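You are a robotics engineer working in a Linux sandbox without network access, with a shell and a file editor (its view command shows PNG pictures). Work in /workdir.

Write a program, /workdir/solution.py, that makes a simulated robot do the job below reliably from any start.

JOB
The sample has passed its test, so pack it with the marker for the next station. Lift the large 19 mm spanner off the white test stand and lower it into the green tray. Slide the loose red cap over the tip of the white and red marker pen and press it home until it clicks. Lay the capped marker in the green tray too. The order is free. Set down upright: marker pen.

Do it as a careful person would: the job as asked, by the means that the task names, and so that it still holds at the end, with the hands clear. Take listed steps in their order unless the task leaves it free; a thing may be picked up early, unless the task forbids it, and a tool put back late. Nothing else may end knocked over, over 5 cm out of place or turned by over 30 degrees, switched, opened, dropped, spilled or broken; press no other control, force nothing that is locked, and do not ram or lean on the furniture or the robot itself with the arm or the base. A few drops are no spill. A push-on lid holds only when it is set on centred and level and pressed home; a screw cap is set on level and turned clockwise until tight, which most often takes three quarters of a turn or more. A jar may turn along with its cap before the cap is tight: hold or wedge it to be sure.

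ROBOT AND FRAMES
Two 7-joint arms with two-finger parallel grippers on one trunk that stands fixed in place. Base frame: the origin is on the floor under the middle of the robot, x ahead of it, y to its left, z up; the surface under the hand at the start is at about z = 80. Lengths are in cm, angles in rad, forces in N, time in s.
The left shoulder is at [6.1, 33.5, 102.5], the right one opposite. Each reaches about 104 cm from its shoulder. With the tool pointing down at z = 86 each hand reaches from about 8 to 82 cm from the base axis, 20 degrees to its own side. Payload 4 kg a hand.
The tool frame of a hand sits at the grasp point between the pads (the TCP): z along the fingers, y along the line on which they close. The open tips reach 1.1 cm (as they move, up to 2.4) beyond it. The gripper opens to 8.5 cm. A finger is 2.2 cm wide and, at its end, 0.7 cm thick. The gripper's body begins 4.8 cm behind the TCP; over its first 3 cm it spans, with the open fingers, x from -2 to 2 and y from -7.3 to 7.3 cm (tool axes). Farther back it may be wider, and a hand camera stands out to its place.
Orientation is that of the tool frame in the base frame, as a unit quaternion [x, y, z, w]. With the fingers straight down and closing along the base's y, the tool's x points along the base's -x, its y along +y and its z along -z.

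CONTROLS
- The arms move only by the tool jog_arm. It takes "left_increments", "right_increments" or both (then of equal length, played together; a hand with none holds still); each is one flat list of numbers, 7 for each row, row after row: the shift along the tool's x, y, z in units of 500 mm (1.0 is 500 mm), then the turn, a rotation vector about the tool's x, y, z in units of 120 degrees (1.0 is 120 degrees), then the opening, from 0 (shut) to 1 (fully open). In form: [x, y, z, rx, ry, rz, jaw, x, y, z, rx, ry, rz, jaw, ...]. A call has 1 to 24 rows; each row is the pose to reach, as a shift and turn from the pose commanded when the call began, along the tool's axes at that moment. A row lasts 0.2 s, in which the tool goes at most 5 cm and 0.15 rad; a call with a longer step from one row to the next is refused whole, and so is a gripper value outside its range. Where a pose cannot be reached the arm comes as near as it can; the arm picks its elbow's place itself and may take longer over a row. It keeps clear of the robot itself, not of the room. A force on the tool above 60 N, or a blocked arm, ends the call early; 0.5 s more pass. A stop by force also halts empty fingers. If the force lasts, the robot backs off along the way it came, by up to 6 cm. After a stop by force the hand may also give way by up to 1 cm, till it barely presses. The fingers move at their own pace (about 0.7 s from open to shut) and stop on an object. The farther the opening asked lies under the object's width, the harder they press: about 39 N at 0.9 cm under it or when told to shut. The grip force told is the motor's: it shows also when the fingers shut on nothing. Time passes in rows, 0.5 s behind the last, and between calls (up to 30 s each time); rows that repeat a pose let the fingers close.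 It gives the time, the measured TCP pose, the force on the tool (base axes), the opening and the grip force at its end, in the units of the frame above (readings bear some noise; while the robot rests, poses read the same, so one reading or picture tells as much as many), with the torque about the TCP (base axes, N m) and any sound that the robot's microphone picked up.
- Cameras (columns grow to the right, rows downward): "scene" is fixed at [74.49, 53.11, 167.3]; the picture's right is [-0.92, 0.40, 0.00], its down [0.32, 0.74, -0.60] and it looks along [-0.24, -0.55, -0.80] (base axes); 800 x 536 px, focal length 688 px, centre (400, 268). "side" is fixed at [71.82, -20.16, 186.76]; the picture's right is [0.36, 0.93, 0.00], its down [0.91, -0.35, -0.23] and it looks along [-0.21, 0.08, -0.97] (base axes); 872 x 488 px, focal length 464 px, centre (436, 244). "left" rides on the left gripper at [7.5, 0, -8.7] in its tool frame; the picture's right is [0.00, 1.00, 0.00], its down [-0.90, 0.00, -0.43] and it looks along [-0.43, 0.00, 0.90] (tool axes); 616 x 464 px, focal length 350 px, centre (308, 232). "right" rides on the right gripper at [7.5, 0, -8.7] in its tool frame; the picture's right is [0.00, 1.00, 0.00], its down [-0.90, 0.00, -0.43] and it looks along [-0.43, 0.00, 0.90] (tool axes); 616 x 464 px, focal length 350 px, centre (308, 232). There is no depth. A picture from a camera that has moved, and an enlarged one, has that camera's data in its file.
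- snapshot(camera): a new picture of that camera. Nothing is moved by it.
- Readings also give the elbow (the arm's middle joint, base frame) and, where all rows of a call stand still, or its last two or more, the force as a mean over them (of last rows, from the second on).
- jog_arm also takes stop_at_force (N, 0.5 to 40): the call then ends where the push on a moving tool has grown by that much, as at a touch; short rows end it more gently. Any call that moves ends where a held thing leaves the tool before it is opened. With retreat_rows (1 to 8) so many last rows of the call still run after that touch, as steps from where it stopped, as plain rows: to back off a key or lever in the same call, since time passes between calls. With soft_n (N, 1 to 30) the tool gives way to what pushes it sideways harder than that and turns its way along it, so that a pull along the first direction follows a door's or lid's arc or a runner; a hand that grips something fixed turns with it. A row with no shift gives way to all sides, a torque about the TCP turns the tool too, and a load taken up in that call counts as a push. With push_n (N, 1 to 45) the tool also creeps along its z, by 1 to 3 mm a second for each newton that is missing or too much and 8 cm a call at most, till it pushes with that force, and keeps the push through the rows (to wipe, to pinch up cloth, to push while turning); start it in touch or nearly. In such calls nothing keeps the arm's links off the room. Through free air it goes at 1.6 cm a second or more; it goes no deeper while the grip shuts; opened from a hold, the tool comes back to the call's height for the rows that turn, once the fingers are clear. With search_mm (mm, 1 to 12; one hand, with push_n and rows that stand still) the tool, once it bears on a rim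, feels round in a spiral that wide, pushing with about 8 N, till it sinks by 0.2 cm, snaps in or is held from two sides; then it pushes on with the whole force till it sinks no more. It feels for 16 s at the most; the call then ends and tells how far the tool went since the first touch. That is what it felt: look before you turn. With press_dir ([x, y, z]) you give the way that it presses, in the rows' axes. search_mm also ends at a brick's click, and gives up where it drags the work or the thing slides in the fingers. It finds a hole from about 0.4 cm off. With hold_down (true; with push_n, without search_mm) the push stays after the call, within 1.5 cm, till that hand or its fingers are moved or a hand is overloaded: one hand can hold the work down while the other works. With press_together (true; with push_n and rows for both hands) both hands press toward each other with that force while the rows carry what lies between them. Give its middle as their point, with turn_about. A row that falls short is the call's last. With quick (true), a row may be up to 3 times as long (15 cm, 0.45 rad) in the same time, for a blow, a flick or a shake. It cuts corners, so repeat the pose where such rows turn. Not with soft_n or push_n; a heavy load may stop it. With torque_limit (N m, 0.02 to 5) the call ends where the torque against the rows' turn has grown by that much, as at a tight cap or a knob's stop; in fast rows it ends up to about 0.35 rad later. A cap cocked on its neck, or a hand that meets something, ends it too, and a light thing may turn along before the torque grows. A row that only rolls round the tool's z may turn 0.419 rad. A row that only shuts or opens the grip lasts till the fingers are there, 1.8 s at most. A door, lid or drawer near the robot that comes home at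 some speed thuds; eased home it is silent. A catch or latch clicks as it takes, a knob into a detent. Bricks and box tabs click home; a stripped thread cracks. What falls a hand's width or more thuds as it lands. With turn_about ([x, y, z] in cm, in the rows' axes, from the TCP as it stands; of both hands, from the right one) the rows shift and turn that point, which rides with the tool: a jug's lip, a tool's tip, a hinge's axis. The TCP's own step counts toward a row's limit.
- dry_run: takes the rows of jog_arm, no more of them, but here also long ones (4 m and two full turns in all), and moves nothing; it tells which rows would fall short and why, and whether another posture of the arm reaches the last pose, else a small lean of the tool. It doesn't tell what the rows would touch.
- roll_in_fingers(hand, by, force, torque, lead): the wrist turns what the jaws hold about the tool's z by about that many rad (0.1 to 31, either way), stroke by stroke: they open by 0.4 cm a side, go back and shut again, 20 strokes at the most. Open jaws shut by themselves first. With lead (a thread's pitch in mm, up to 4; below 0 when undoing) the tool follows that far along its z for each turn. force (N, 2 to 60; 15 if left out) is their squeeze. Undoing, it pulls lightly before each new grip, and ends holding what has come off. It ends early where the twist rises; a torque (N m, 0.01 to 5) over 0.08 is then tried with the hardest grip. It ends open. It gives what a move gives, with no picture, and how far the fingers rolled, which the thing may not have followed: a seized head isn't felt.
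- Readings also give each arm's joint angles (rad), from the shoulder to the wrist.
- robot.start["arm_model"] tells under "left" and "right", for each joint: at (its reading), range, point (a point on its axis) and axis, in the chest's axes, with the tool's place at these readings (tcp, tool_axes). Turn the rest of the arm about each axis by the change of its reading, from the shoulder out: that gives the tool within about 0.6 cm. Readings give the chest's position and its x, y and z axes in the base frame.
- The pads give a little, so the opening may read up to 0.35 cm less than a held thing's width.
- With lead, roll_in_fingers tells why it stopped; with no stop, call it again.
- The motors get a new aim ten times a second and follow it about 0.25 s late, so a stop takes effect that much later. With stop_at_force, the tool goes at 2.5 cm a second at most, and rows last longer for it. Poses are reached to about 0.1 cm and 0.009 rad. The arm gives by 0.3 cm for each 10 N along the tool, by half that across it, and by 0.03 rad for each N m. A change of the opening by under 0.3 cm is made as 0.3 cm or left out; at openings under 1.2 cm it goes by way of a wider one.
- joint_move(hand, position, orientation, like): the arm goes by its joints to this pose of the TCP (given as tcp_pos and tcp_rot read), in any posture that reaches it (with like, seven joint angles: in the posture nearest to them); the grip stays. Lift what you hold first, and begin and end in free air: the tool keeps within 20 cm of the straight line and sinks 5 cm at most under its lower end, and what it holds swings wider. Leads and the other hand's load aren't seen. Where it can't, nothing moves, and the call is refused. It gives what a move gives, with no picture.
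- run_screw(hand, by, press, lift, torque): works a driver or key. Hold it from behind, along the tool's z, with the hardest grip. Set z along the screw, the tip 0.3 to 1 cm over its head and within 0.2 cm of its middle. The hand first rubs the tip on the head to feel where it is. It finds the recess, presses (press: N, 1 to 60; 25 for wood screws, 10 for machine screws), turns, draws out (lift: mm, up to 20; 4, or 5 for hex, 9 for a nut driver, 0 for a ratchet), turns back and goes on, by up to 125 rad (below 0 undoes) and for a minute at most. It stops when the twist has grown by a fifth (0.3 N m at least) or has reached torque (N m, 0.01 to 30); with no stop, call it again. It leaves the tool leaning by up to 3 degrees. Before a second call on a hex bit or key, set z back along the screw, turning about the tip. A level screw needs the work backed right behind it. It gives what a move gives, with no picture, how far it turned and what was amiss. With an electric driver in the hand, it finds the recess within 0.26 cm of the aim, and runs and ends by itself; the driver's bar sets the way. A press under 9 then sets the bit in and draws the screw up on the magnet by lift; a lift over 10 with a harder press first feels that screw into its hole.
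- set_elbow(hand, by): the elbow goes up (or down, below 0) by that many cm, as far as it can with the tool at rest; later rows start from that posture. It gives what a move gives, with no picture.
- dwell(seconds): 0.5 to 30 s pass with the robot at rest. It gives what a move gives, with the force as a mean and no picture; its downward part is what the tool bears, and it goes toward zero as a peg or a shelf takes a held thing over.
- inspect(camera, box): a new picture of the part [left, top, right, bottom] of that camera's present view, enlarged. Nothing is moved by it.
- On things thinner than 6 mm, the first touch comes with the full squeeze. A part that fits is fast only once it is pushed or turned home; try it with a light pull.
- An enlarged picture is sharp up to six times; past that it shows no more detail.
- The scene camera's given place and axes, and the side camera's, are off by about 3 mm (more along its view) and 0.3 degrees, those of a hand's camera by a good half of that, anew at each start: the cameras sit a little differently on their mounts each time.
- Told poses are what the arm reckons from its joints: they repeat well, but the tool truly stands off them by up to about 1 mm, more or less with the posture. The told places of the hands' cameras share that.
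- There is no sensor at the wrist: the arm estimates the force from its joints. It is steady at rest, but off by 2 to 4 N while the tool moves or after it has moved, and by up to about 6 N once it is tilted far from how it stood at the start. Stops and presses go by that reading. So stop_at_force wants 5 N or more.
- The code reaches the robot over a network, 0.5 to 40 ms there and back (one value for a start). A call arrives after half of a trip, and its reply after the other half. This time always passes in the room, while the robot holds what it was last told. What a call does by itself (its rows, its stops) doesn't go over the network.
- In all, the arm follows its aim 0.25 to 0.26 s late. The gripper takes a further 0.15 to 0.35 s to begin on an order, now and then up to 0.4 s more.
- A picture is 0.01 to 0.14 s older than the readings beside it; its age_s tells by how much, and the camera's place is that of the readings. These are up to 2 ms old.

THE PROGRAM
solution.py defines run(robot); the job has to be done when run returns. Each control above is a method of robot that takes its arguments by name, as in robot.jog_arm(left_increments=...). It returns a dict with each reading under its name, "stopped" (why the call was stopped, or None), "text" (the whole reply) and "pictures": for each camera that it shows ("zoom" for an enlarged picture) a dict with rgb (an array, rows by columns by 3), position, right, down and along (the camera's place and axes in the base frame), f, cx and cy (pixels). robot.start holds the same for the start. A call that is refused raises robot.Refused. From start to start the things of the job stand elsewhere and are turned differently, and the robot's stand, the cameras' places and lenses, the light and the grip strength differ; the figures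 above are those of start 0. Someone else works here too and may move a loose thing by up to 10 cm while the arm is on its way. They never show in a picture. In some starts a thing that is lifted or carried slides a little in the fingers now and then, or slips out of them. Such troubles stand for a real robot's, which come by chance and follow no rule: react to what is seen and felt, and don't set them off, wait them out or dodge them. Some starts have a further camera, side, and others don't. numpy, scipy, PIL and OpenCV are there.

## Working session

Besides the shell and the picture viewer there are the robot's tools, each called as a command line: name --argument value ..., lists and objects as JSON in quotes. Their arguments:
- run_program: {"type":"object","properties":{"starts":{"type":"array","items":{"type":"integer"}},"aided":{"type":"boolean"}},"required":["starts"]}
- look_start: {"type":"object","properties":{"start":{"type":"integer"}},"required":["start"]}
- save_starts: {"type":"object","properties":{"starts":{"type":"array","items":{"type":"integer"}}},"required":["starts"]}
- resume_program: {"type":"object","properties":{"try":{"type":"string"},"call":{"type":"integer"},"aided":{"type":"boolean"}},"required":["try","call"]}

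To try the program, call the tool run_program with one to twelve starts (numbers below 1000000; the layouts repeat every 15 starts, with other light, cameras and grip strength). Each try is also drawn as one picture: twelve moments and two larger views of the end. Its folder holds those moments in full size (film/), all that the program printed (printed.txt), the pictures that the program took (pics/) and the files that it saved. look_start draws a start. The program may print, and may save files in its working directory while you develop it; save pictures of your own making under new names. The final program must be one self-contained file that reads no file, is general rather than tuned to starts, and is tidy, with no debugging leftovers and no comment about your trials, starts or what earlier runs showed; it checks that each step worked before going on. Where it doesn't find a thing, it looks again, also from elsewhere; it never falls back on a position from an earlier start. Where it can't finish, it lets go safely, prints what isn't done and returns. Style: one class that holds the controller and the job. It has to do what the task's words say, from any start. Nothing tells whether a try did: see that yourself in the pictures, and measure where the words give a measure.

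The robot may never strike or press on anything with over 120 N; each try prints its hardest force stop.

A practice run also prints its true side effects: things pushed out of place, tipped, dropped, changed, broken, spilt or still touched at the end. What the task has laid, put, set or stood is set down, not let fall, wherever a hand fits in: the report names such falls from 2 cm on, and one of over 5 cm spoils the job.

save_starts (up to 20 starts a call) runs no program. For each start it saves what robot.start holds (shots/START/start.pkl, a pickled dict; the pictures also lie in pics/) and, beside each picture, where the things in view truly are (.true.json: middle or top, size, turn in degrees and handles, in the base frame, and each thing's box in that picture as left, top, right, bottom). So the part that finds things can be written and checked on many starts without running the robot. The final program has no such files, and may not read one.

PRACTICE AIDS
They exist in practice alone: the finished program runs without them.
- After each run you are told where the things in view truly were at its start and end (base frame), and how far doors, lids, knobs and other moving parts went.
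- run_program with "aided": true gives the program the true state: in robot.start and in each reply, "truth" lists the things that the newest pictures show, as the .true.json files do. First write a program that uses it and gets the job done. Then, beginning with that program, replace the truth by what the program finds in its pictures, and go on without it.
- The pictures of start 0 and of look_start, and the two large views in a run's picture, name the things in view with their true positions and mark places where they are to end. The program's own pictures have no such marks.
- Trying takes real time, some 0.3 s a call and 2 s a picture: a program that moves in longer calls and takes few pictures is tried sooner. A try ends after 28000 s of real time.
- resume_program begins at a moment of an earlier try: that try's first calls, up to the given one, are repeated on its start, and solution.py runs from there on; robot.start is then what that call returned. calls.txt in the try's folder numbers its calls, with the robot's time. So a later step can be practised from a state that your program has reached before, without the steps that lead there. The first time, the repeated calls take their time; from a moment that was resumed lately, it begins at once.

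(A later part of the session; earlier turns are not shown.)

run_program --starts '[424,425,426,427,428,429,430,431,432,433,434,435]'

```text
start 424: the program ran to its end; ended at 212 s after 137 calls; force stops 0; side effects: none; picture: runs/059_start424/film.png
truly, at the start (base frame, cm): spanner middle [78.2, -22.9, 85.6], turned -82.0 degrees; pass tray top [53.2, 24.9, 80.4], turned 90.0 degrees; marker pen middle [61.9, -1.9, 80.9], turned -90.0 degrees; bottle cap middle [65.2, -28.0, 88.8], turned -123.0 degrees; bottle cap middle [64.7, -33.0, 88.8], turned -98.0 degrees; nickel electrolyte bottle middle [65.2, -28.0, 84.7], turned -123.0 degrees; chrome electrolyte bottle middle [64.7, -33.0, 84.7], turned -98.0 degrees; marker cap middle [55.9, -12.0, 82.2], turned -90.0 degrees; pass tray middle [53.2, 24.9, 83.0], turned 90.0 degrees; water beaker middle [64.0, -38.4, 83.1], turned -138.0 degrees; waste beaker middle [63.5, -44.6, 83.1], turned -140.0 degrees; test cell middle [81.3, -25.4, 97.1], slid to -0.2 (shut -0.2, open 0.4); rubber pad middle [77.5, -23.8, 84.5], turned -90.0 degrees; stop key middle [73.7, 10.0, 87.9], slid to -0.0 (shut 0.0, open 0.2); list key middle [73.5, 6.3, 87.9], slid to -0.0 (shut 0.0, open 0.2); save key middle [73.4, 10.0, 85.7], slid to -0.0 (shut 0.0, open 0.2)
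truly, at the end (base frame, cm): spanner middle [52.9, 25.2, 80.9], turned -58.0 degrees; pass tray top [53.2, 24.9, 80.4], turned 90.0 degrees; marker pen middle [59.1, 34.4, 86.3], turned -40.0 degrees; marker cap middle [59.2, 34.5, 91.4], turned 178.0 degrees; bottle cap middle [64.7, -33.0, 88.8], turned -98.0 degrees; bottle cap middle [65.2, -28.0, 88.8], turned -123.0 degrees; chrome electrolyte bottle middle [64.7, -33.0, 84.7], turned -98.0 degrees; water beaker middle [64.0, -38.4, 83.1], turned -138.0 degrees; waste beaker middle [63.5, -44.6, 83.1], turned -140.0 degrees; nickel electrolyte bottle middle [65.2, -28.0, 84.7], turned -123.0 degrees; test cell middle [81.3, -25.4, 97.1], slid to -0.2 (shut -0.2, open 0.4); pass tray middle [53.2, 24.9, 83.0], turned 90.0 degrees; test head middle [87.0, -23.7, 101.9], slid to 9.0 (shut 0.0, open 10.0); rubber pad middle [77.5, -23.8, 84.5], turned -90.0 degrees; anvil middle [57.8, -75.0, 112.9], slid to -0.0 (shut -3.0, open 3.5); left tilt foot middle [73.4, 20.5, 81.9], turned to -0.0 degrees (shut 0.0, open 95.0)
truly, parts that move: test cell slides from -2 (shut) to 4 (open) mm: -2 at the start, -2 to -2 on the way, -2 at the end; stop key slides from 0 (shut) to 2 (open) mm: -0 at the start, -0 to -0 on the way, -0 at the end; list key slides from 0 (shut) to 2 (open) mm: -0 at the start, -0 to -0 on the way, -0 at the end; save key slides from 0 (shut) to 2 (open) mm: -0 at the start, -0 to -0 on the way, -0 at the end; start key slides from 0 (shut) to 2 (open) mm: -0 at the start, -0 to -0 on the way, -0 at the end; mode key slides from 0 (shut) to 2 (open) mm: -0 at the start, -0 to -0 on the way, -0 at the end; end point knob turns from -60 (shut) to 60 (open) degrees: 0 at the start, 0 to 0 on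 the way, 0 at the end; balance knob turns from -120 (shut) to 120 (open) degrees: 0 at the start, 0 to 0 on the way, 0 at the end
Done.

start 425: the program ran to its end; ended at 227 s after 152 calls; force stops 0; side effects: none; picture: runs/059_start425/film.png
truly, at the start (base frame, cm): spanner middle [78.2, -22.9, 85.6], turned -82.0 degrees; pass tray top [60.7, 17.7, 80.4], turned 91.0 degrees; marker pen middle [61.9, -1.9, 80.9], turned -90.0 degrees; bottle cap middle [65.2, -28.0, 88.8], turned -123.0 degrees; marker cap middle [55.9, -12.0, 82.2], turned -90.0 degrees; pass tray middle [60.7, 17.7, 83.0], turned 91.0 degrees; bottle cap middle [64.7, -33.0, 88.8], turned -98.0 degrees; nickel electrolyte bottle middle [65.2, -28.0, 84.7], turned -123.0 degrees; stop key middle [73.7, 10.0, 87.9], slid to -0.0 (shut 0.0, open 0.2); list key middle [73.5, 6.3, 87.9], slid to -0.0 (shut 0.0, open 0.2); chrome electrolyte bottle middle [64.7, -33.0, 84.7], turned -98.0 degrees; save key middle [73.4, 10.0, 85.7], slid to -0.0 (shut 0.0, open 0.2); start key middle [73.3, 8.1, 85.7], slid to -0.0 (shut 0.0, open 0.2); end point knob middle [72.5, 3.2, 86.3], turned to 0.0 degrees (shut -60.0, open 60.0); mode key middle [73.3, 6.3, 85.7], slid to -0.0 (shut 0.0, open 0.2); water beaker middle [64.0, -38.3, 83.1], turned -138.0 degrees
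truly, at the end (base frame, cm): spanner middle [61.1, 18.4, 80.9], turned -121.0 degrees; pass tray top [60.7, 17.7, 80.4], turned 91.0 degrees; marker pen middle [54.4, 27.3, 86.3], turned -47.0 degrees; marker cap middle [54.4, 27.5, 91.4], turned -165.0 degrees; bottle cap middle [64.7, -33.0, 88.8], turned -98.0 degrees; bottle cap middle [65.2, -28.0, 88.8], turned -123.0 degrees; chrome electrolyte bottle middle [64.7, -33.0, 84.7], turned -98.0 degrees; water beaker middle [64.0, -38.3, 83.1], turned -138.0 degrees; waste beaker middle [63.5, -44.6, 83.1], turned -140.0 degrees; nickel electrolyte bottle middle [65.2, -28.0, 84.7], turned -123.0 degrees; test cell middle [81.3, -25.4, 97.1], slid to -0.2 (shut -0.2, open 0.4); test head middle [87.0, -23.6, 101.9], slid to 9.0 (shut 0.0, open 10.0); pass tray middle [60.7, 17.7, 83.0], turned 91.0 degrees; rubber pad middle [77.5, -23.8, 84.5], turned -90.0 degrees; anvil middle [57.8, -75.0, 112.9], slid to -0.0 (shut -3.0, open 3.5); left tilt foot middle [73.4, 20.5, 81.9], turned to -0.0 degrees (shut 0.0, open 95.0)
truly, parts that move: stop key slides from 0 (shut) to 2 (open) mm: -0 at the start, -0 to -0 on the way, -0 at the end; list key slides from 0 (shut) to 2 (open) mm: -0 at the start, -0 to -0 on the way, -0 at the end; save key slides from 0 (shut) to 2 (open) mm: -0 at the start, -0 to -0 on the way, -0 at the end; start key slides from 0 (shut) to 2 (open) mm: -0 at the start, -0 to -0 on the way, -0 at the end; end point knob turns from -60 (shut) to 60 (open) degrees: 0 at the start, 0 to 0 on the way, 0 at the end; mode key slides from 0 (shut) to 2 (open) mm: -0 at the start, -0 to -0 on the way, -0 at the end; balance knob turns from -120 (shut) to 120 (open) degrees: 0 at the start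, 0 to 0 on the way, 0 at the end; left tilt foot turns from 0 (shut) to 95 (open) degrees: -0 at the start, -0 to -0 on the way, -0 at the end
Done.

start 426: the program ran to its end; ended at 213 s after 137 calls; force stops 0; side effects: none; picture: runs/059_start426/film.png
truly, at the start (base frame, cm): spanner middle [83.2, -27.9, 85.6], turned -82.0 degrees; pass tray top [61.3, 13.9, 80.4], turned 68.0 degrees; marker pen middle [66.9, -6.9, 80.9], turned -90.0 degrees; bottle cap middle [70.2, -33.0, 88.8], turned -123.0 degrees; pass tray middle [61.3, 13.9, 83.0], turned 68.0 degrees; bottle cap middle [69.7, -38.0, 88.8], turned -98.0 degrees; marker cap middle [60.9, -17.0, 82.2], turned -90.0 degrees; nickel electrolyte bottle middle [70.2, -33.0, 84.7], turned -123.0 degrees; chrome electrolyte bottle middle [69.7, -38.0, 84.7], turned -98.0 degrees; water beaker middle [69.0, -43.4, 83.1], turned -138.0 degrees; waste beaker middle [68.5, -49.6, 83.1], turned -140.0 degrees; stop key middle [78.7, 5.0, 87.9], slid to -0.0 (shut 0.0, open 0.2); list key middle [78.5, 1.3, 87.9], slid to -0.0 (shut 0.0, open 0.2); save key middle [78.4, 5.0, 85.7], slid to -0.0 (shut 0.0, open 0.2); start key middle [78.3, 3.1, 85.7], slid to -0.0 (shut 0.0, open 0.2); mode key middle [78.3, 1.3, 85.7], slid to -0.0 (shut 0.0, open 0.2)
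truly, at the end (base frame, cm): spanner middle [61.7, 14.3, 80.9], turned -144.0 degrees; pass tray top [61.3, 13.9, 80.4], turned 68.0 degrees; marker pen middle [59.2, 25.3, 86.3], turned 35.0 degrees; marker cap middle [59.1, 25.4, 91.4], turned -126.0 degrees; bottle cap middle [69.7, -38.0, 88.8], turned -98.0 degrees; bottle cap middle [70.2, -33.0, 88.8], turned -123.0 degrees; chrome electrolyte bottle middle [69.7, -38.0, 84.7], turned -98.0 degrees; water beaker middle [69.0, -43.4, 83.1], turned -138.0 degrees; nickel electrolyte bottle middle [70.2, -33.0, 84.7], turned -123.0 degrees; waste beaker middle [68.5, -49.6, 83.1], turned -140.0 degrees; test cell middle [86.3, -30.4, 97.1], slid to -0.2 (shut -0.2, open 0.4); rubber pad middle [82.5, -28.8, 84.5], turned -90.0 degrees; test head middle [92.0, -28.7, 101.9], slid to 9.0 (shut 0.0, open 10.0); pass tray middle [61.3, 13.9, 83.0], turned 68.0 degrees; pipette plunger middle [81.0, 55.8, 81.5], slid to -0.0 (shut 0.0, open 1.5); anvil middle [62.8, -80.0, 112.9], slid to -0.0 (shut -3.0, open 3.5)
truly, parts that move: stop key slides from 0 (shut) to 2 (open) mm: -0 at the start, -0 to -0 on the way, -0 at the end; list key slides from 0 (shut) to 2 (open) mm: -0 at the start, -0 to -0 on the way, -0 at the end; save key slides from 0 (shut) to 2 (open) mm: -0 at the start, -0 to -0 on the way, -0 at the end; start key slides from 0 (shut) to 2 (open) mm: -0 at the start, -0 to -0 on the way, -0 at the end; mode key slides from 0 (shut) to 2 (open) mm: -0 at the start, -0 to -0 on the way, -0 at the end; end point knob turns from -60 (shut) to 60 (open) degrees: 0 at the start, 0 to 0 on the way, 0 at the end; left tilt foot turns from 0 (shut) to 95 (open) degrees: -0 at the start, -0 to -0 on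 the way, -0 at the end; pipette plunger slides from 0 (shut) to 15 (open) mm: -0 at the start, -0 to -0 on the way, -0 at the end
Done.

start 427: the program ran to its end; ended at 215 s after 136 calls; force stops 0; side effects: none; picture: runs/059_start427/film.png
truly, at the start (base frame, cm): spanner middle [73.2, -22.9, 85.6], turned -82.0 degrees; pass tray top [62.6, 37.1, 80.4], turned -17.0 degrees; marker pen middle [56.9, -1.9, 80.9], turned -90.0 degrees; bottle cap middle [60.2, -28.0, 88.8], turned -123.0 degrees; marker cap middle [50.9, -12.0, 82.2], turned -90.0 degrees; bottle cap middle [59.7, -33.0, 88.8], turned -98.0 degrees; nickel electrolyte bottle middle [60.2, -28.0, 84.7], turned -123.0 degrees; test cell middle [76.3, -25.4, 97.1], slid to -0.2 (shut -0.2, open 0.4); balance knob middle [67.4, -3.3, 86.5], turned to 0.0 degrees (shut -120.0, open 120.0); chrome electrolyte bottle middle [59.7, -33.0, 84.7], turned -98.0 degrees; stop key middle [68.7, 10.0, 87.9], slid to -0.0 (shut 0.0, open 0.2); list key middle [68.5, 6.3, 87.9], slid to -0.0 (shut 0.0, open 0.2); save key middle [68.4, 10.0, 85.7], slid to -0.0 (shut 0.0, open 0.2); start key middle [68.3, 8.1, 85.7], slid to -0.0 (shut 0.0, open 0.2); end point knob middle [67.5, 3.1, 86.3], turned to 0.0 degrees (shut -60.0, open 60.0); test head middle [82.0, -23.7, 101.9], slid to 9.0 (shut 0.0, open 10.0)
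truly, at the end (base frame, cm): spanner middle [62.6, 37.0, 80.9], turned 14.0 degrees; pass tray top [62.6, 37.1, 80.4], turned -17.0 degrees; marker pen middle [55.4, 45.9, 86.3], turned -29.0 degrees; marker cap middle [55.3, 45.9, 91.4], turned -121.0 degrees; bottle cap middle [59.7, -33.0, 88.8], turned -98.0 degrees; bottle cap middle [60.2, -28.0, 88.8], turned -123.0 degrees; chrome electrolyte bottle middle [59.7, -33.0, 84.7], turned -98.0 degrees; water beaker middle [59.0, -38.4, 83.1], turned -138.0 degrees; test cell middle [76.3, -25.4, 97.1], slid to -0.2 (shut -0.2, open 0.4); waste beaker middle [58.5, -44.6, 83.1], turned -140.0 degrees; nickel electrolyte bottle middle [60.2, -28.0, 84.7], turned -123.0 degrees; pass tray middle [62.6, 37.1, 83.0], turned -17.0 degrees; test head middle [82.0, -23.7, 101.9], slid to 9.0 (shut 0.0, open 10.0); rubber pad middle [72.5, -23.8, 84.5], turned -90.0 degrees; left tilt foot middle [68.4, 20.5, 81.9], turned to -0.0 degrees (shut 0.0, open 95.0); handwheel middle [52.4, -75.0, 100.9], turned to -0.0 degrees (shut -1350.0, open 1560.0)
truly, parts that move: test cell slides from -2 (shut) to 4 (open) mm: -2 at the start, -2 to -2 on the way, -2 at the end; balance knob turns from -120 (shut) to 120 (open) degrees: 0 at the start, 0 to 0 on the way, 0 at the end; stop key slides from 0 (shut) to 2 (open) mm: -0 at the start, -0 to -0 on the way, -0 at the end; list key slides from 0 (shut) to 2 (open) mm: -0 at the start, -0 to -0 on the way, -0 at the end; save key slides from 0 (shut) to 2 (open) mm: -0 at the start, -0 to -0 on the way, -0 at the end; start key slides from 0 (shut) to 2 (open) mm: -0 at the start, -0 to -0 on the way, -0 at the end; end point knob turns from -60 (shut) to 60 (open) degrees: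 0 at the start, 0 to 0 on the way, 0 at the end; test head slides from 0 (shut) to 100 (open) mm: 90 at the start, 90 to 90 on the way, 90 at the end
Done.

start 428: the program ran to its end; ended at 215 s after 137 calls; force stops 0; side effects: none; picture: runs/059_start428/film.png
truly, at the start (base frame, cm): spanner middle [73.2, -27.9, 85.6], turned -82.0 degrees; pass tray top [51.6, 24.6, 80.4], turned -99.0 degrees; marker pen middle [56.9, -6.9, 80.9], turned -90.0 degrees; pass tray middle [51.6, 24.6, 83.0], turned -99.0 degrees; bottle cap middle [60.2, -33.0, 88.8], turned -123.0 degrees; stop key middle [68.7, 5.0, 87.9], slid to -0.0 (shut 0.0, open 0.2); marker cap middle [50.9, -17.0, 82.2], turned -90.0 degrees; list key middle [68.5, 1.3, 87.9], slid to -0.0 (shut 0.0, open 0.2); bottle cap middle [59.7, -38.0, 88.8], turned -98.0 degrees; save key middle [68.4, 5.0, 85.7], slid to -0.0 (shut 0.0, open 0.2); start key middle [68.3, 3.1, 85.7], slid to -0.0 (shut 0.0, open 0.2); mode key middle [68.3, 1.3, 85.7], slid to -0.0 (shut 0.0, open 0.2); end point knob middle [67.5, -1.9, 86.3], turned to 0.0 degrees (shut -60.0, open 60.0); left tilt foot middle [68.4, 15.5, 81.9], turned to -0.0 degrees (shut 0.0, open 95.0); nickel electrolyte bottle middle [60.2, -33.0, 84.7], turned -123.0 degrees; chrome electrolyte bottle middle [59.7, -38.0, 84.7], turned -98.0 degrees
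truly, at the end (base frame, cm): spanner middle [51.7, 24.6, 80.9], turned -132.0 degrees; pass tray top [51.6, 24.6, 80.4], turned -99.0 degrees; marker pen middle [47.1, 35.1, 86.3], turned -7.0 degrees; bottle cap middle [59.7, -38.0, 88.8], turned -98.0 degrees; marker cap middle [47.0, 35.2, 91.4], turned -143.0 degrees; bottle cap middle [60.2, -33.0, 88.8], turned -123.0 degrees; test cell middle [76.3, -30.4, 97.1], slid to -0.2 (shut -0.2, open 0.4); chrome electrolyte bottle middle [59.7, -38.0, 84.7], turned -98.0 degrees; nickel electrolyte bottle middle [60.2, -33.0, 84.7], turned -123.0 degrees; water beaker middle [59.0, -43.4, 83.1], turned -138.0 degrees; test head middle [82.0, -28.7, 101.9], slid to 9.0 (shut 0.0, open 10.0); waste beaker middle [58.5, -49.6, 83.1], turned -140.0 degrees; rubber pad middle [72.5, -28.8, 84.5], turned -90.0 degrees; pass tray middle [51.6, 24.6, 83.0], turned -99.0 degrees; pipette plunger middle [71.0, 55.8, 81.5], slid to -0.0 (shut 0.0, open 1.5); test stand middle [79.1, -24.7, 94.4], turned -90.0 degrees
truly, parts that move: stop key slides from 0 (shut) to 2 (open) mm: -0 at the start, -0 to -0 on the way, -0 at the end; list key slides from 0 (shut) to 2 (open) mm: -0 at the start, -0 to -0 on the way, -0 at the end; save key slides from 0 (shut) to 2 (open) mm: -0 at the start, -0 to -0 on the way, -0 at the end; start key slides from 0 (shut) to 2 (open) mm: -0 at the start, -0 to -0 on the way, -0 at the end; mode key slides from 0 (shut) to 2 (open) mm: -0 at the start, -0 to -0 on the way, -0 at the end; end point knob turns from -60 (shut) to 60 (open) degrees: 0 at the start, 0 to 0 on the way, 0 at the end; left tilt foot turns from 0 (shut) to 95 (open) degrees: -0 at the start, -0 to -0 on the way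, -0 at the end; balance knob turns from -120 (shut) to 120 (open) degrees: 0 at the start, 0 to 0 on the way, 0 at the end
Done.

start 429: the program ran to its end; ended at 438 s after 312 calls; force stops 0; side effects: none; picture: runs/059_start429/film.png
truly, at the start (base frame, cm): spanner middle [73.2, -27.9, 85.6], turned -82.0 degrees; pass tray top [57.5, 35.8, 80.4], turned -25.0 degrees; marker pen middle [56.9, -6.9, 80.9], turned -90.0 degrees; anvil middle [52.8, -80.0, 112.9], slid to -0.0 (shut -3.0, open 3.5); handwheel middle [52.4, -80.0, 100.9], turned to -0.0 degrees (shut -1350.0, open 1560.0); stop key middle [68.7, 5.0, 87.9], slid to -0.0 (shut 0.0, open 0.2); list key middle [68.5, 1.3, 87.9], slid to -0.0 (shut 0.0, open 0.2); save key middle [68.4, 5.0, 85.7], slid to -0.0 (shut 0.0, open 0.2); start key middle [68.3, 3.1, 85.7], slid to -0.0 (shut 0.0, open 0.2); mode key middle [68.3, 1.3, 85.7], slid to -0.0 (shut 0.0, open 0.2); end point knob middle [67.5, -1.9, 86.3], turned to 0.0 degrees (shut -60.0, open 60.0); left tilt foot middle [68.4, 15.5, 81.9], turned to -0.0 degrees (shut 0.0, open 95.0); pass tray middle [57.5, 35.8, 83.0], turned -25.0 degrees; balance knob middle [67.4, -8.3, 86.5], turned to 0.0 degrees (shut -120.0, open 120.0); waste beaker middle [58.5, -49.6, 83.1], turned -140.0 degrees; marker cap middle [50.9, -17.0, 82.2], turned -90.0 degrees
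truly, at the end (base frame, cm): spanner middle [57.4, 36.1, 80.9], turned 7.0 degrees; pass tray top [57.5, 35.8, 80.4], turned -25.0 degrees; marker pen middle [51.3, 45.8, 86.3], turned -64.0 degrees; marker cap middle [51.4, 45.9, 91.4], turned 135.0 degrees; bottle cap middle [59.7, -38.0, 88.8], turned -98.0 degrees; bottle cap middle [60.2, -33.0, 88.8], turned -123.0 degrees; test cell middle [76.3, -30.4, 97.1], slid to -0.2 (shut -0.2, open 0.4); chrome electrolyte bottle middle [59.7, -38.0, 84.7], turned -98.0 degrees; nickel electrolyte bottle middle [60.2, -33.0, 84.7], turned -123.0 degrees; water beaker middle [59.0, -43.4, 83.1], turned -138.0 degrees; pass tray middle [57.5, 35.8, 83.0], turned -25.0 degrees; test head middle [82.0, -28.7, 101.9], slid to 9.0 (shut 0.0, open 10.0); waste beaker middle [58.5, -49.6, 83.1], turned -140.0 degrees; rubber pad middle [72.5, -28.8, 84.5], turned -90.0 degrees; pipette plunger middle [71.0, 55.8, 81.5], slid to -0.0 (shut 0.0, open 1.5); test stand middle [79.1, -24.7, 94.4], turned -90.0 degrees
truly, parts that move: anvil slides from -30 (shut) to 35 (open) mm: -0 at the start, -0 to -0 on the way, -0 at the end; handwheel turns from -1350 (shut) to 1560 (open) degrees: -0 at the start, -0 to -0 on the way, -0 at the end; stop key slides from 0 (shut) to 2 (open) mm: -0 at the start, -0 to -0 on the way, -0 at the end; list key slides from 0 (shut) to 2 (open) mm: -0 at the start, -0 to -0 on the way, -0 at the end; save key slides from 0 (shut) to 2 (open) mm: -0 at the start, -0 to -0 on the way, -0 at the end; start key slides from 0 (shut) to 2 (open) mm: -0 at the start, -0 to -0 on the way, -0 at the end; mode key slides from 0 (shut) to 2 (open) mm: -0 at the start, -0 to -0 on the way, -0 at the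 end; end point knob turns from -60 (shut) to 60 (open) degrees: 0 at the start, 0 to 0 on the way, 0 at the end
Setback: the right hand didn't get hold of the marker.
Setback: the spanner slipped out of the left hand.
Setback: the spanner slipped out of the left hand.
Setback: the spanner slipped out of the left hand.
Setback: the spanner slipped out of the left hand.
Setback: the spanner slipped out of the left hand.
Done.

start 430: the program ran to its end; ended at 374 s after 302 calls; force stops 0; side effects: none; picture: runs/059_start430/film.png
truly, at the start (base frame, cm): spanner middle [73.2, -27.9, 85.6], turned -82.0 degrees; pass tray top [52.2, 16.6, 80.4], turned 76.0 degrees; marker pen middle [56.9, -6.9, 80.9], turned -90.0 degrees; bottle cap middle [60.2, -33.0, 88.8], turned -123.0 degrees; bottle cap middle [59.7, -38.0, 88.8], turned -98.0 degrees; marker cap middle [50.9, -17.0, 82.2], turned -90.0 degrees; nickel electrolyte bottle middle [60.2, -33.0, 84.7], turned -123.0 degrees; chrome electrolyte bottle middle [59.7, -38.0, 84.7], turned -98.0 degrees; water beaker middle [59.0, -43.4, 83.1], turned -138.0 degrees; test cell middle [76.3, -30.4, 97.1], slid to -0.2 (shut -0.2, open 0.4); pass tray middle [52.2, 16.6, 83.0], turned 76.0 degrees; waste beaker middle [58.5, -49.6, 83.1], turned -140.0 degrees; rubber pad middle [72.5, -28.8, 84.5], turned -90.0 degrees; stop key middle [68.7, 5.0, 87.9], slid to -0.0 (shut 0.0, open 0.2); balance knob middle [67.4, -8.3, 86.5], turned to 0.0 degrees (shut -120.0, open 120.0); list key middle [68.5, 1.3, 87.9], slid to -0.0 (shut 0.0, open 0.2)
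truly, at the end (base frame, cm): spanner middle [52.6, 16.8, 80.9], turned -136.0 degrees; pass tray top [52.2, 16.6, 80.4], turned 76.0 degrees; marker pen middle [48.5, 27.4, 86.3], turned 50.0 degrees; bottle cap middle [59.7, -38.0, 88.8], turned -98.0 degrees; bottle cap middle [60.2, -33.0, 88.8], turned -123.0 degrees; marker cap middle [48.4, 27.4, 91.4], turned -112.0 degrees; test cell middle [76.3, -30.4, 97.1], slid to -0.2 (shut -0.2, open 0.4); chrome electrolyte bottle middle [59.7, -38.0, 84.7], turned -98.0 degrees; nickel electrolyte bottle middle [60.2, -33.0, 84.7], turned -123.0 degrees; water beaker middle [59.0, -43.4, 83.1], turned -138.0 degrees; test head middle [82.0, -28.7, 101.9], slid to 9.0 (shut 0.0, open 10.0); waste beaker middle [58.5, -49.6, 83.1], turned -140.0 degrees; rubber pad middle [72.5, -28.8, 84.5], turned -90.0 degrees; pass tray middle [52.2, 16.6, 83.0], turned 76.0 degrees; test stand middle [79.1, -24.7, 94.4], turned -90.0 degrees; left tilt foot middle [68.4, 15.5, 81.9], turned to -0.0 degrees (shut 0.0, open 95.0)
truly, parts that move: test cell slides from -2 (shut) to 4 (open) mm: -2 at the start, -2 to -2 on the way, -2 at the end; stop key slides from 0 (shut) to 2 (open) mm: -0 at the start, -0 to -0 on the way, -0 at the end; balance knob turns from -120 (shut) to 120 (open) degrees: 0 at the start, 0 to 0 on the way, 0 at the end; list key slides from 0 (shut) to 2 (open) mm: -0 at the start, -0 to -0 on the way, -0 at the end; save key slides from 0 (shut) to 2 (open) mm: -0 at the start, -0 to -0 on the way, -0 at the end; start key slides from 0 (shut) to 2 (open) mm: -0 at the start, -0 to -0 on the way, -0 at the end; mode key slides from 0 (shut) to 2 (open) mm: -0 at the start, -0 to -0 on the way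, -0 at the end; end point knob turns from -60 (shut) to 60 (open) degrees: 0 at the start, 0 to 0 on the way, 0 at the end
Setback: the cap doesn't click home.
Setback: the spanner slipped out of the right hand.
Done.

start 431: the program ran to its end; ended at 204 s after 136 calls; force stops 0; side effects: none; picture: runs/059_start431/film.png
truly, at the start (base frame, cm): spanner middle [73.2, -22.9, 85.6], turned -82.0 degrees; pass tray top [50.9, 14.7, 80.4], turned -177.0 degrees; marker pen middle [56.9, -1.9, 80.9], turned -90.0 degrees; bottle cap middle [60.2, -28.0, 88.8], turned -123.0 degrees; bottle cap middle [59.7, -33.0, 88.8], turned -98.0 degrees; pass tray middle [50.9, 14.7, 83.0], turned -177.0 degrees; nickel electrolyte bottle middle [60.2, -28.0, 84.7], turned -123.0 degrees; chrome electrolyte bottle middle [59.7, -33.0, 84.7], turned -98.0 degrees; stop key middle [68.7, 10.0, 87.9], slid to -0.0 (shut 0.0, open 0.2); list key middle [68.5, 6.3, 87.9], slid to -0.0 (shut 0.0, open 0.2); end point knob middle [67.5, 3.1, 86.3], turned to 0.0 degrees (shut -60.0, open 60.0); start key middle [68.3, 8.1, 85.7], slid to -0.0 (shut 0.0, open 0.2); save key middle [68.4, 10.0, 85.7], slid to -0.0 (shut 0.0, open 0.2); mode key middle [68.3, 6.3, 85.7], slid to -0.0 (shut 0.0, open 0.2); water beaker middle [59.0, -38.4, 83.1], turned -138.0 degrees; reset button middle [67.4, -0.7, 86.0], slid to -0.0 (shut 0.0, open 0.2)
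truly, at the end (base frame, cm): spanner middle [50.3, 15.0, 80.9], turned -29.0 degrees; pass tray top [50.9, 14.7, 80.4], turned -177.0 degrees; marker pen middle [60.1, 21.0, 86.3], turned 34.0 degrees; bottle cap middle [59.7, -33.0, 88.8], turned -98.0 degrees; bottle cap middle [60.2, -28.0, 88.8], turned -123.0 degrees; marker cap middle [60.0, 21.0, 91.4], turned -102.0 degrees; chrome electrolyte bottle middle [59.7, -33.0, 84.7], turned -98.0 degrees; water beaker middle [59.0, -38.4, 83.1], turned -138.0 degrees; test cell middle [76.3, -25.4, 97.1], slid to -0.2 (shut -0.2, open 0.4); waste beaker middle [58.5, -44.6, 83.1], turned -140.0 degrees; nickel electrolyte bottle middle [60.2, -28.0, 84.7], turned -123.0 degrees; test head middle [82.0, -23.7, 101.9], slid to 9.0 (shut 0.0, open 10.0); rubber pad middle [72.5, -23.8, 84.5], turned -90.0 degrees; left tilt foot middle [68.4, 20.5, 81.9], turned to -0.0 degrees (shut 0.0, open 95.0); handwheel middle [52.4, -75.0, 100.9], turned to -0.0 degrees (shut -1350.0, open 1560.0); pass tray middle [50.9, 14.7, 83.0], turned -177.0 degrees
truly, parts that move: stop key slides from 0 (shut) to 2 (open) mm: -0 at the start, -0 to -0 on the way, -0 at the end; list key slides from 0 (shut) to 2 (open) mm: -0 at the start, -0 to -0 on the way, -0 at the end; end point knob turns from -60 (shut) to 60 (open) degrees: 0 at the start, 0 to 0 on the way, 0 at the end; start key slides from 0 (shut) to 2 (open) mm: -0 at the start, -0 to -0 on the way, -0 at the end; save key slides from 0 (shut) to 2 (open) mm: -0 at the start, -0 to -0 on the way, -0 at the end; mode key slides from 0 (shut) to 2 (open) mm: -0 at the start, -0 to -0 on the way, -0 at the end; reset button slides from 0 (shut) to 2 (open) mm: -0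 at the start, -0 to -0 on the way, -0 at the end; balance knob turns from -120 (shut) to 120 (open) degrees: 0 at the start, 0 to 0 on the way, 0 at the end
Done.

start 432: the program ran to its end; ended at 302 s after 202 calls; force stops 0; side effects: none; picture: runs/059_start432/film.png
truly, at the start (base frame, cm): spanner middle [78.2, -22.9, 85.6], turned -82.0 degrees; pass tray top [62.5, 34.2, 80.4], turned -176.0 degrees; marker pen middle [61.9, -1.9, 80.9], turned -90.0 degrees; handwheel middle [57.4, -75.0, 100.9], turned to -0.0 degrees (shut -1350.0, open 1560.0); anvil middle [57.8, -75.0, 112.9], slid to -0.0 (shut -3.0, open 3.5); pass tray middle [62.5, 34.2, 83.0], turned -176.0 degrees; waste beaker middle [63.5, -44.6, 83.1], turned -140.0 degrees; stop key middle [73.7, 10.0, 87.9], slid to -0.0 (shut 0.0, open 0.2); list key middle [73.5, 6.3, 87.9], slid to -0.0 (shut 0.0, open 0.2); save key middle [73.4, 10.0, 85.7], slid to -0.0 (shut 0.0, open 0.2); water beaker middle [64.0, -38.3, 83.1], turned -138.0 degrees; start key middle [73.3, 8.1, 85.7], slid to -0.0 (shut 0.0, open 0.2); bottle cap middle [64.7, -33.0, 88.8], turned -98.0 degrees; mode key middle [73.3, 6.3, 85.7], slid to -0.0 (shut 0.0, open 0.2)
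truly, at the end (base frame, cm): spanner middle [62.1, 34.3, 80.9], turned -28.0 degrees; pass tray top [62.5, 34.2, 80.4], turned -176.0 degrees; marker pen middle [71.4, 40.7, 86.3], turned 22.0 degrees; bottle cap middle [64.7, -33.0, 88.8], turned -98.0 degrees; marker cap middle [71.4, 40.9, 91.4], turned 176.0 degrees; bottle cap middle [65.2, -28.0, 88.8], turned -123.0 degrees; chrome electrolyte bottle middle [64.7, -33.0, 84.7], turned -98.0 degrees; water beaker middle [64.0, -38.3, 83.1], turned -138.0 degrees; waste beaker middle [63.5, -44.6, 83.1], turned -140.0 degrees; pass tray middle [62.5, 34.2, 83.0], turned -176.0 degrees; nickel electrolyte bottle middle [65.2, -28.0, 84.7], turned -123.0 degrees; test cell middle [81.3, -25.4, 97.1], slid to -0.2 (shut -0.2, open 0.4); test head middle [87.0, -23.6, 101.9], slid to 9.0 (shut 0.0, open 10.0); rubber pad middle [77.5, -23.8, 84.5], turned -90.0 degrees; anvil middle [57.8, -75.0, 112.9], slid to -0.0 (shut -3.0, open 3.5); left tilt foot middle [73.4, 20.5, 81.9], turned to -0.0 degrees (shut 0.0, open 95.0)
truly, parts that move: handwheel turns from -1350 (shut) to 1560 (open) degrees: -0 at the start, -0 to -0 on the way, -0 at the end; anvil slides from -30 (shut) to 35 (open) mm: -0 at the start, -0 to -0 on the way, -0 at the end; stop key slides from 0 (shut) to 2 (open) mm: -0 at the start, -0 to -0 on the way, -0 at the end; list key slides from 0 (shut) to 2 (open) mm: -0 at the start, -0 to -0 on the way, -0 at the end; save key slides from 0 (shut) to 2 (open) mm: -0 at the start, -0 to -0 on the way, -0 at the end; start key slides from 0 (shut) to 2 (open) mm: -0 at the start, -0 to -0 on the way, -0 at the end; mode key slides from 0 (shut) to 2 (open) mm: -0 at the start, -0 to -0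 on the way, -0 at the end; end point knob turns from -60 (shut) to 60 (open) degrees: 0 at the start, 0 to 0 on the way, 0 at the end
Setback: the cap slipped out of the left hand.
Setback: the cap slipped out of the left hand.
Setback: the spanner slipped out of the right hand.
Done.

start 433: the program ran to its end; ended at 216 s after 137 calls; force stops 0; side effects: none; picture: runs/059_start433/film.png
truly, at the start (base frame, cm): spanner middle [83.2, -27.9, 85.6], turned -82.0 degrees; pass tray top [71.0, 32.5, 80.4], turned 160.0 degrees; marker pen middle [66.9, -6.9, 80.9], turned -90.0 degrees; handwheel middle [62.4, -80.0, 100.9], turned to -0.0 degrees (shut -1350.0, open 1560.0); anvil middle [62.8, -80.0, 112.9], slid to -0.0 (shut -3.0, open 3.5); load lever middle [66.6, -93.9, 94.2], turned to -0.0 degrees (shut 0.0, open 60.0); stop key middle [78.7, 5.0, 87.9], slid to -0.0 (shut 0.0, open 0.2); list key middle [78.5, 1.3, 87.9], slid to -0.0 (shut 0.0, open 0.2); save key middle [78.4, 5.0, 85.7], slid to -0.0 (shut 0.0, open 0.2); waste beaker middle [68.5, -49.6, 83.1], turned -140.0 degrees; start key middle [78.3, 3.1, 85.7], slid to -0.0 (shut 0.0, open 0.2); end point knob middle [77.5, -1.9, 86.3], turned to 0.0 degrees (shut -60.0, open 60.0); mode key middle [78.3, 1.3, 85.7], slid to -0.0 (shut 0.0, open 0.2); marker cap middle [60.9, -17.0, 82.2], turned -90.0 degrees; pass tray middle [71.0, 32.5, 83.0], turned 160.0 degrees; left tilt foot middle [78.4, 15.5, 81.9], turned to -0.0 degrees (shut 0.0, open 95.0)
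truly, at the end (base frame, cm): spanner middle [71.1, 32.4, 80.9], turned 12.0 degrees; pass tray top [71.0, 32.5, 80.4], turned 160.0 degrees; marker pen middle [63.7, 41.6, 86.3], turned -89.0 degrees; marker cap middle [63.9, 41.7, 91.4], turned 101.0 degrees; bottle cap middle [69.7, -38.0, 88.8], turned -98.0 degrees; bottle cap middle [70.2, -33.0, 88.8], turned -123.0 degrees; chrome electrolyte bottle middle [69.7, -38.0, 84.7], turned -98.0 degrees; nickel electrolyte bottle middle [70.2, -33.0, 84.7], turned -123.0 degrees; water beaker middle [69.0, -43.4, 83.1], turned -138.0 degrees; waste beaker middle [68.5, -49.6, 83.1], turned -140.0 degrees; pass tray middle [71.0, 32.5, 83.0], turned 160.0 degrees; test cell middle [86.3, -30.4, 97.1], slid to -0.2 (shut -0.2, open 0.4); rubber pad middle [82.5, -28.8, 84.5], turned -90.0 degrees; test head middle [92.0, -28.7, 101.9], slid to 9.0 (shut 0.0, open 10.0); pipette plunger middle [81.0, 55.8, 81.5], slid to -0.0 (shut 0.0, open 1.5); anvil middle [62.8, -80.0, 112.9], slid to -0.0 (shut -3.0, open 3.5)
truly, parts that move: handwheel turns from -1350 (shut) to 1560 (open) degrees: -0 at the start, -0 to -0 on the way, -0 at the end; anvil slides from -30 (shut) to 35 (open) mm: -0 at the start, -0 to -0 on the way, -0 at the end; load lever turns from 0 (shut) to 60 (open) degrees: -0 at the start, -0 to -0 on the way, -0 at the end; stop key slides from 0 (shut) to 2 (open) mm: -0 at the start, -0 to -0 on the way, -0 at the end; list key slides from 0 (shut) to 2 (open) mm: -0 at the start, -0 to -0 on the way, -0 at the end; save key slides from 0 (shut) to 2 (open) mm: -0 at the start, -0 to -0 on the way, -0 at the end; start key slides from 0 (shut) to 2 (open) mm: -0 at the start, -0 to -0 on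 the way, -0 at the end; end point knob turns from -60 (shut) to 60 (open) degrees: 0 at the start, 0 to 0 on the way, 0 at the end
Done.

start 434: the program ran to its end; ended at 242 s after 156 calls; force stops 0; side effects: none; picture: runs/059_start434/film.png
truly, at the start (base frame, cm): spanner middle [78.2, -27.9, 85.6], turned -82.0 degrees; pass tray top [66.0, 35.0, 80.4], turned -95.0 degrees; marker pen middle [61.9, -6.9, 80.9], turned -90.0 degrees; pass tray middle [66.0, 35.0, 83.0], turned -95.0 degrees; left tilt foot middle [73.4, 15.5, 81.9], turned to -0.0 degrees (shut 0.0, open 95.0); marker cap middle [55.9, -17.0, 82.2], turned -90.0 degrees; bottle cap middle [65.2, -33.0, 88.8], turned -123.0 degrees; end point knob middle [72.5, -1.9, 86.3], turned to 0.0 degrees (shut -60.0, open 60.0); bottle cap middle [64.7, -38.0, 88.8], turned -98.0 degrees; reset button middle [72.4, -5.7, 86.0], slid to -0.0 (shut 0.0, open 0.2); nickel electrolyte bottle middle [65.2, -33.0, 84.7], turned -123.0 degrees; balance knob middle [72.4, -8.3, 86.5], turned to 0.0 degrees (shut -120.0, open 120.0); chrome electrolyte bottle middle [64.7, -38.0, 84.7], turned -98.0 degrees; water beaker middle [64.0, -43.4, 83.1], turned -138.0 degrees; right tilt foot middle [72.7, -9.3, 81.9], turned to -0.0 degrees (shut 0.0, open 95.0); thickness meter middle [85.2, 2.8, 84.9], turned -92.0 degrees
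truly, at the end (base frame, cm): spanner middle [65.7, 34.9, 80.9], turned -126.0 degrees; pass tray top [66.0, 35.0, 80.4], turned -95.0 degrees; marker pen middle [60.3, 45.2, 86.3], turned -73.0 degrees; marker cap middle [60.4, 45.3, 91.4], turned 131.0 degrees; bottle cap middle [64.7, -38.0, 88.8], turned -98.0 degrees; bottle cap middle [65.2, -33.0, 88.8], turned -123.0 degrees; chrome electrolyte bottle middle [64.7, -38.0, 84.7], turned -98.0 degrees; nickel electrolyte bottle middle [65.2, -33.0, 84.7], turned -123.0 degrees; water beaker middle [64.0, -43.4, 83.1], turned -138.0 degrees; test cell middle [81.3, -30.4, 97.1], slid to -0.2 (shut -0.2, open 0.4); waste beaker middle [63.5, -49.6, 83.1], turned -140.0 degrees; pass tray middle [66.0, 35.0, 83.0], turned -95.0 degrees; test head middle [87.0, -28.7, 101.9], slid to 9.0 (shut 0.0, open 10.0); rubber pad middle [77.5, -28.8, 84.5], turned -90.0 degrees; pipette plunger middle [76.0, 55.8, 81.5], slid to -0.0 (shut 0.0, open 1.5); left tilt foot middle [73.4, 15.5, 81.9], turned to -0.0 degrees (shut 0.0, open 95.0)
truly, parts that move: left tilt foot turns from 0 (shut) to 95 (open) degrees: -0 at the start, -0 to -0 on the way, -0 at the end; end point knob turns from -60 (shut) to 60 (open) degrees: 0 at the start, 0 to 0 on the way, 0 at the end; reset button slides from 0 (shut) to 2 (open) mm: -0 at the start, -0 to -0 on the way, -0 at the end; balance knob turns from -120 (shut) to 120 (open) degrees: 0 at the start, 0 to 0 on the way, 0 at the end; right tilt foot turns from 0 (shut) to 95 (open) degrees: -0 at the start, -0 to -0 on the way, -0 at the end; stop key slides from 0 (shut) to 2 (open) mm: -0 at the start, -0 to -0 on the way, -0 at the end; list key slides from 0 (shut) to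 2 (open) mm: -0 at the start, -0 to -0 on the way, -0 at the end; save key slides from 0 (shut) to 2 (open) mm: -0 at the start, -0 to -0 on the way, -0 at the end
Done.

start 435: the program ran to its end; ended at 360 s after 240 calls; force stops 0; side effects: none; picture: runs/059_start435/film.png
truly, at the start (base frame, cm): spanner middle [78.2, -27.9, 85.6], turned -82.0 degrees; pass tray top [56.3, 21.8, 80.4], turned 8.0 degrees; marker pen middle [61.9, -6.9, 80.9], turned -90.0 degrees; pass tray middle [56.3, 21.8, 83.0], turned 8.0 degrees; stop key middle [73.7, 5.0, 87.9], slid to -0.0 (shut 0.0, open 0.2); list key middle [73.5, 1.3, 87.9], slid to -0.0 (shut 0.0, open 0.2); save key middle [73.4, 5.0, 85.7], slid to -0.0 (shut 0.0, open 0.2); start key middle [73.3, 3.1, 85.7], slid to -0.0 (shut 0.0, open 0.2); marker cap middle [55.9, -17.0, 82.2], turned -90.0 degrees; end point knob middle [72.5, -1.9, 86.3], turned to 0.0 degrees (shut -60.0, open 60.0); mode key middle [73.3, 1.3, 85.7], slid to -0.0 (shut 0.0, open 0.2); bottle cap middle [65.2, -33.0, 88.8], turned -123.0 degrees; reset button middle [72.4, -5.7, 86.0], slid to -0.0 (shut 0.0, open 0.2); bottle cap middle [64.7, -38.0, 88.8], turned -98.0 degrees; left tilt foot middle [73.4, 15.5, 81.9], turned to -0.0 degrees (shut 0.0, open 95.0); balance knob middle [72.4, -8.3, 86.5], turned to 0.0 degrees (shut -120.0, open 120.0)
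truly, at the end (base frame, cm): spanner middle [56.3, 21.8, 80.9], turned -25.0 degrees; pass tray top [56.3, 21.8, 80.4], turned 8.0 degrees; marker pen middle [65.4, 28.9, 86.3], turned 70.0 degrees; bottle cap middle [64.7, -38.0, 88.8], turned -98.0 degrees; marker cap middle [65.3, 28.8, 91.4], turned -72.0 degrees; bottle cap middle [65.2, -33.0, 88.8], turned -123.0 degrees; chrome electrolyte bottle middle [64.7, -38.0, 84.7], turned -98.0 degrees; nickel electrolyte bottle middle [65.2, -33.0, 84.7], turned -123.0 degrees; water beaker middle [64.0, -43.4, 83.1], turned -138.0 degrees; test cell middle [81.3, -30.4, 97.1], slid to -0.2 (shut -0.2, open 0.4); waste beaker middle [63.5, -49.6, 83.1], turned -140.0 degrees; test head middle [87.0, -28.7, 101.9], slid to 9.0 (shut 0.0, open 10.0); pass tray middle [56.3, 21.8, 83.0], turned 8.0 degrees; rubber pad middle [77.5, -28.8, 84.5], turned -90.0 degrees; left tilt foot middle [73.4, 15.5, 81.9], turned to -0.0 degrees (shut 0.0, open 95.0); test stand middle [84.1, -24.7, 94.4], turned -90.0 degrees
truly, parts that move: stop key slides from 0 (shut) to 2 (open) mm: -0 at the start, -0 to -0 on the way, -0 at the end; list key slides from 0 (shut) to 2 (open) mm: -0 at the start, -0 to -0 on the way, -0 at the end; save key slides from 0 (shut) to 2 (open) mm: -0 at the start, -0 to -0 on the way, -0 at the end; start key slides from 0 (shut) to 2 (open) mm: -0 at the start, -0 to -0 on the way, -0 at the end; end point knob turns from -60 (shut) to 60 (open) degrees: 0 at the start, 0 to 0 on the way, 0 at the end; mode key slides from 0 (shut) to 2 (open) mm: -0 at the start, -0 to -0 on the way, -0 at the end; reset button slides from 0 (shut) to 2 (open) mm: -0 at the start, -0 to -0 on the way, -0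 at the end; left tilt foot turns from 0 (shut) to 95 (open) degrees: -0 at the start, -0 to -0 on the way, -0 at the end
Setback: the spanner slipped out of the left hand.
Setback: the spanner slipped out of the left hand.
Setback: the spanner slipped out of the left hand.
Done.
```

```bash
cd /workdir && cmp solution.py dev/final_f.py && echo same && python3 -m py_compile solution.py && wc -l solution.py && grep -n "open(\|truth\|pickle\|np.load\|imwrite\|\.save(" solution.py; ls runs | tail -14
```

```text
same
1515 solution.py
058_start413
058_start416
059_start424
059_start425
059_start426
059_start427
059_start428
059_start429
059_start430
059_start431
059_start432
059_start433
059_start434
059_start435
```

View /workdir/runs/059_start435/film.png

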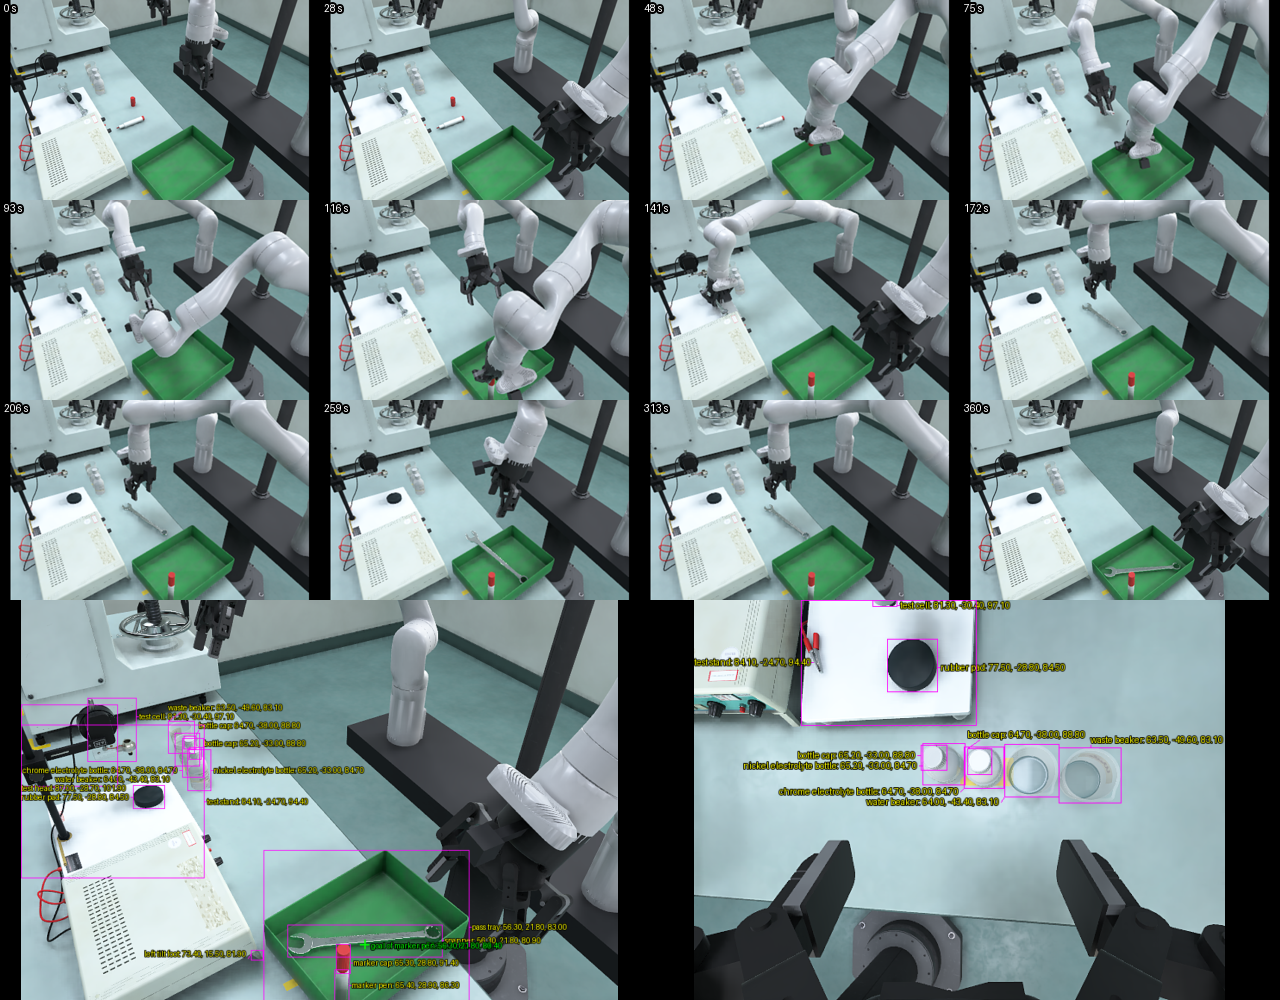

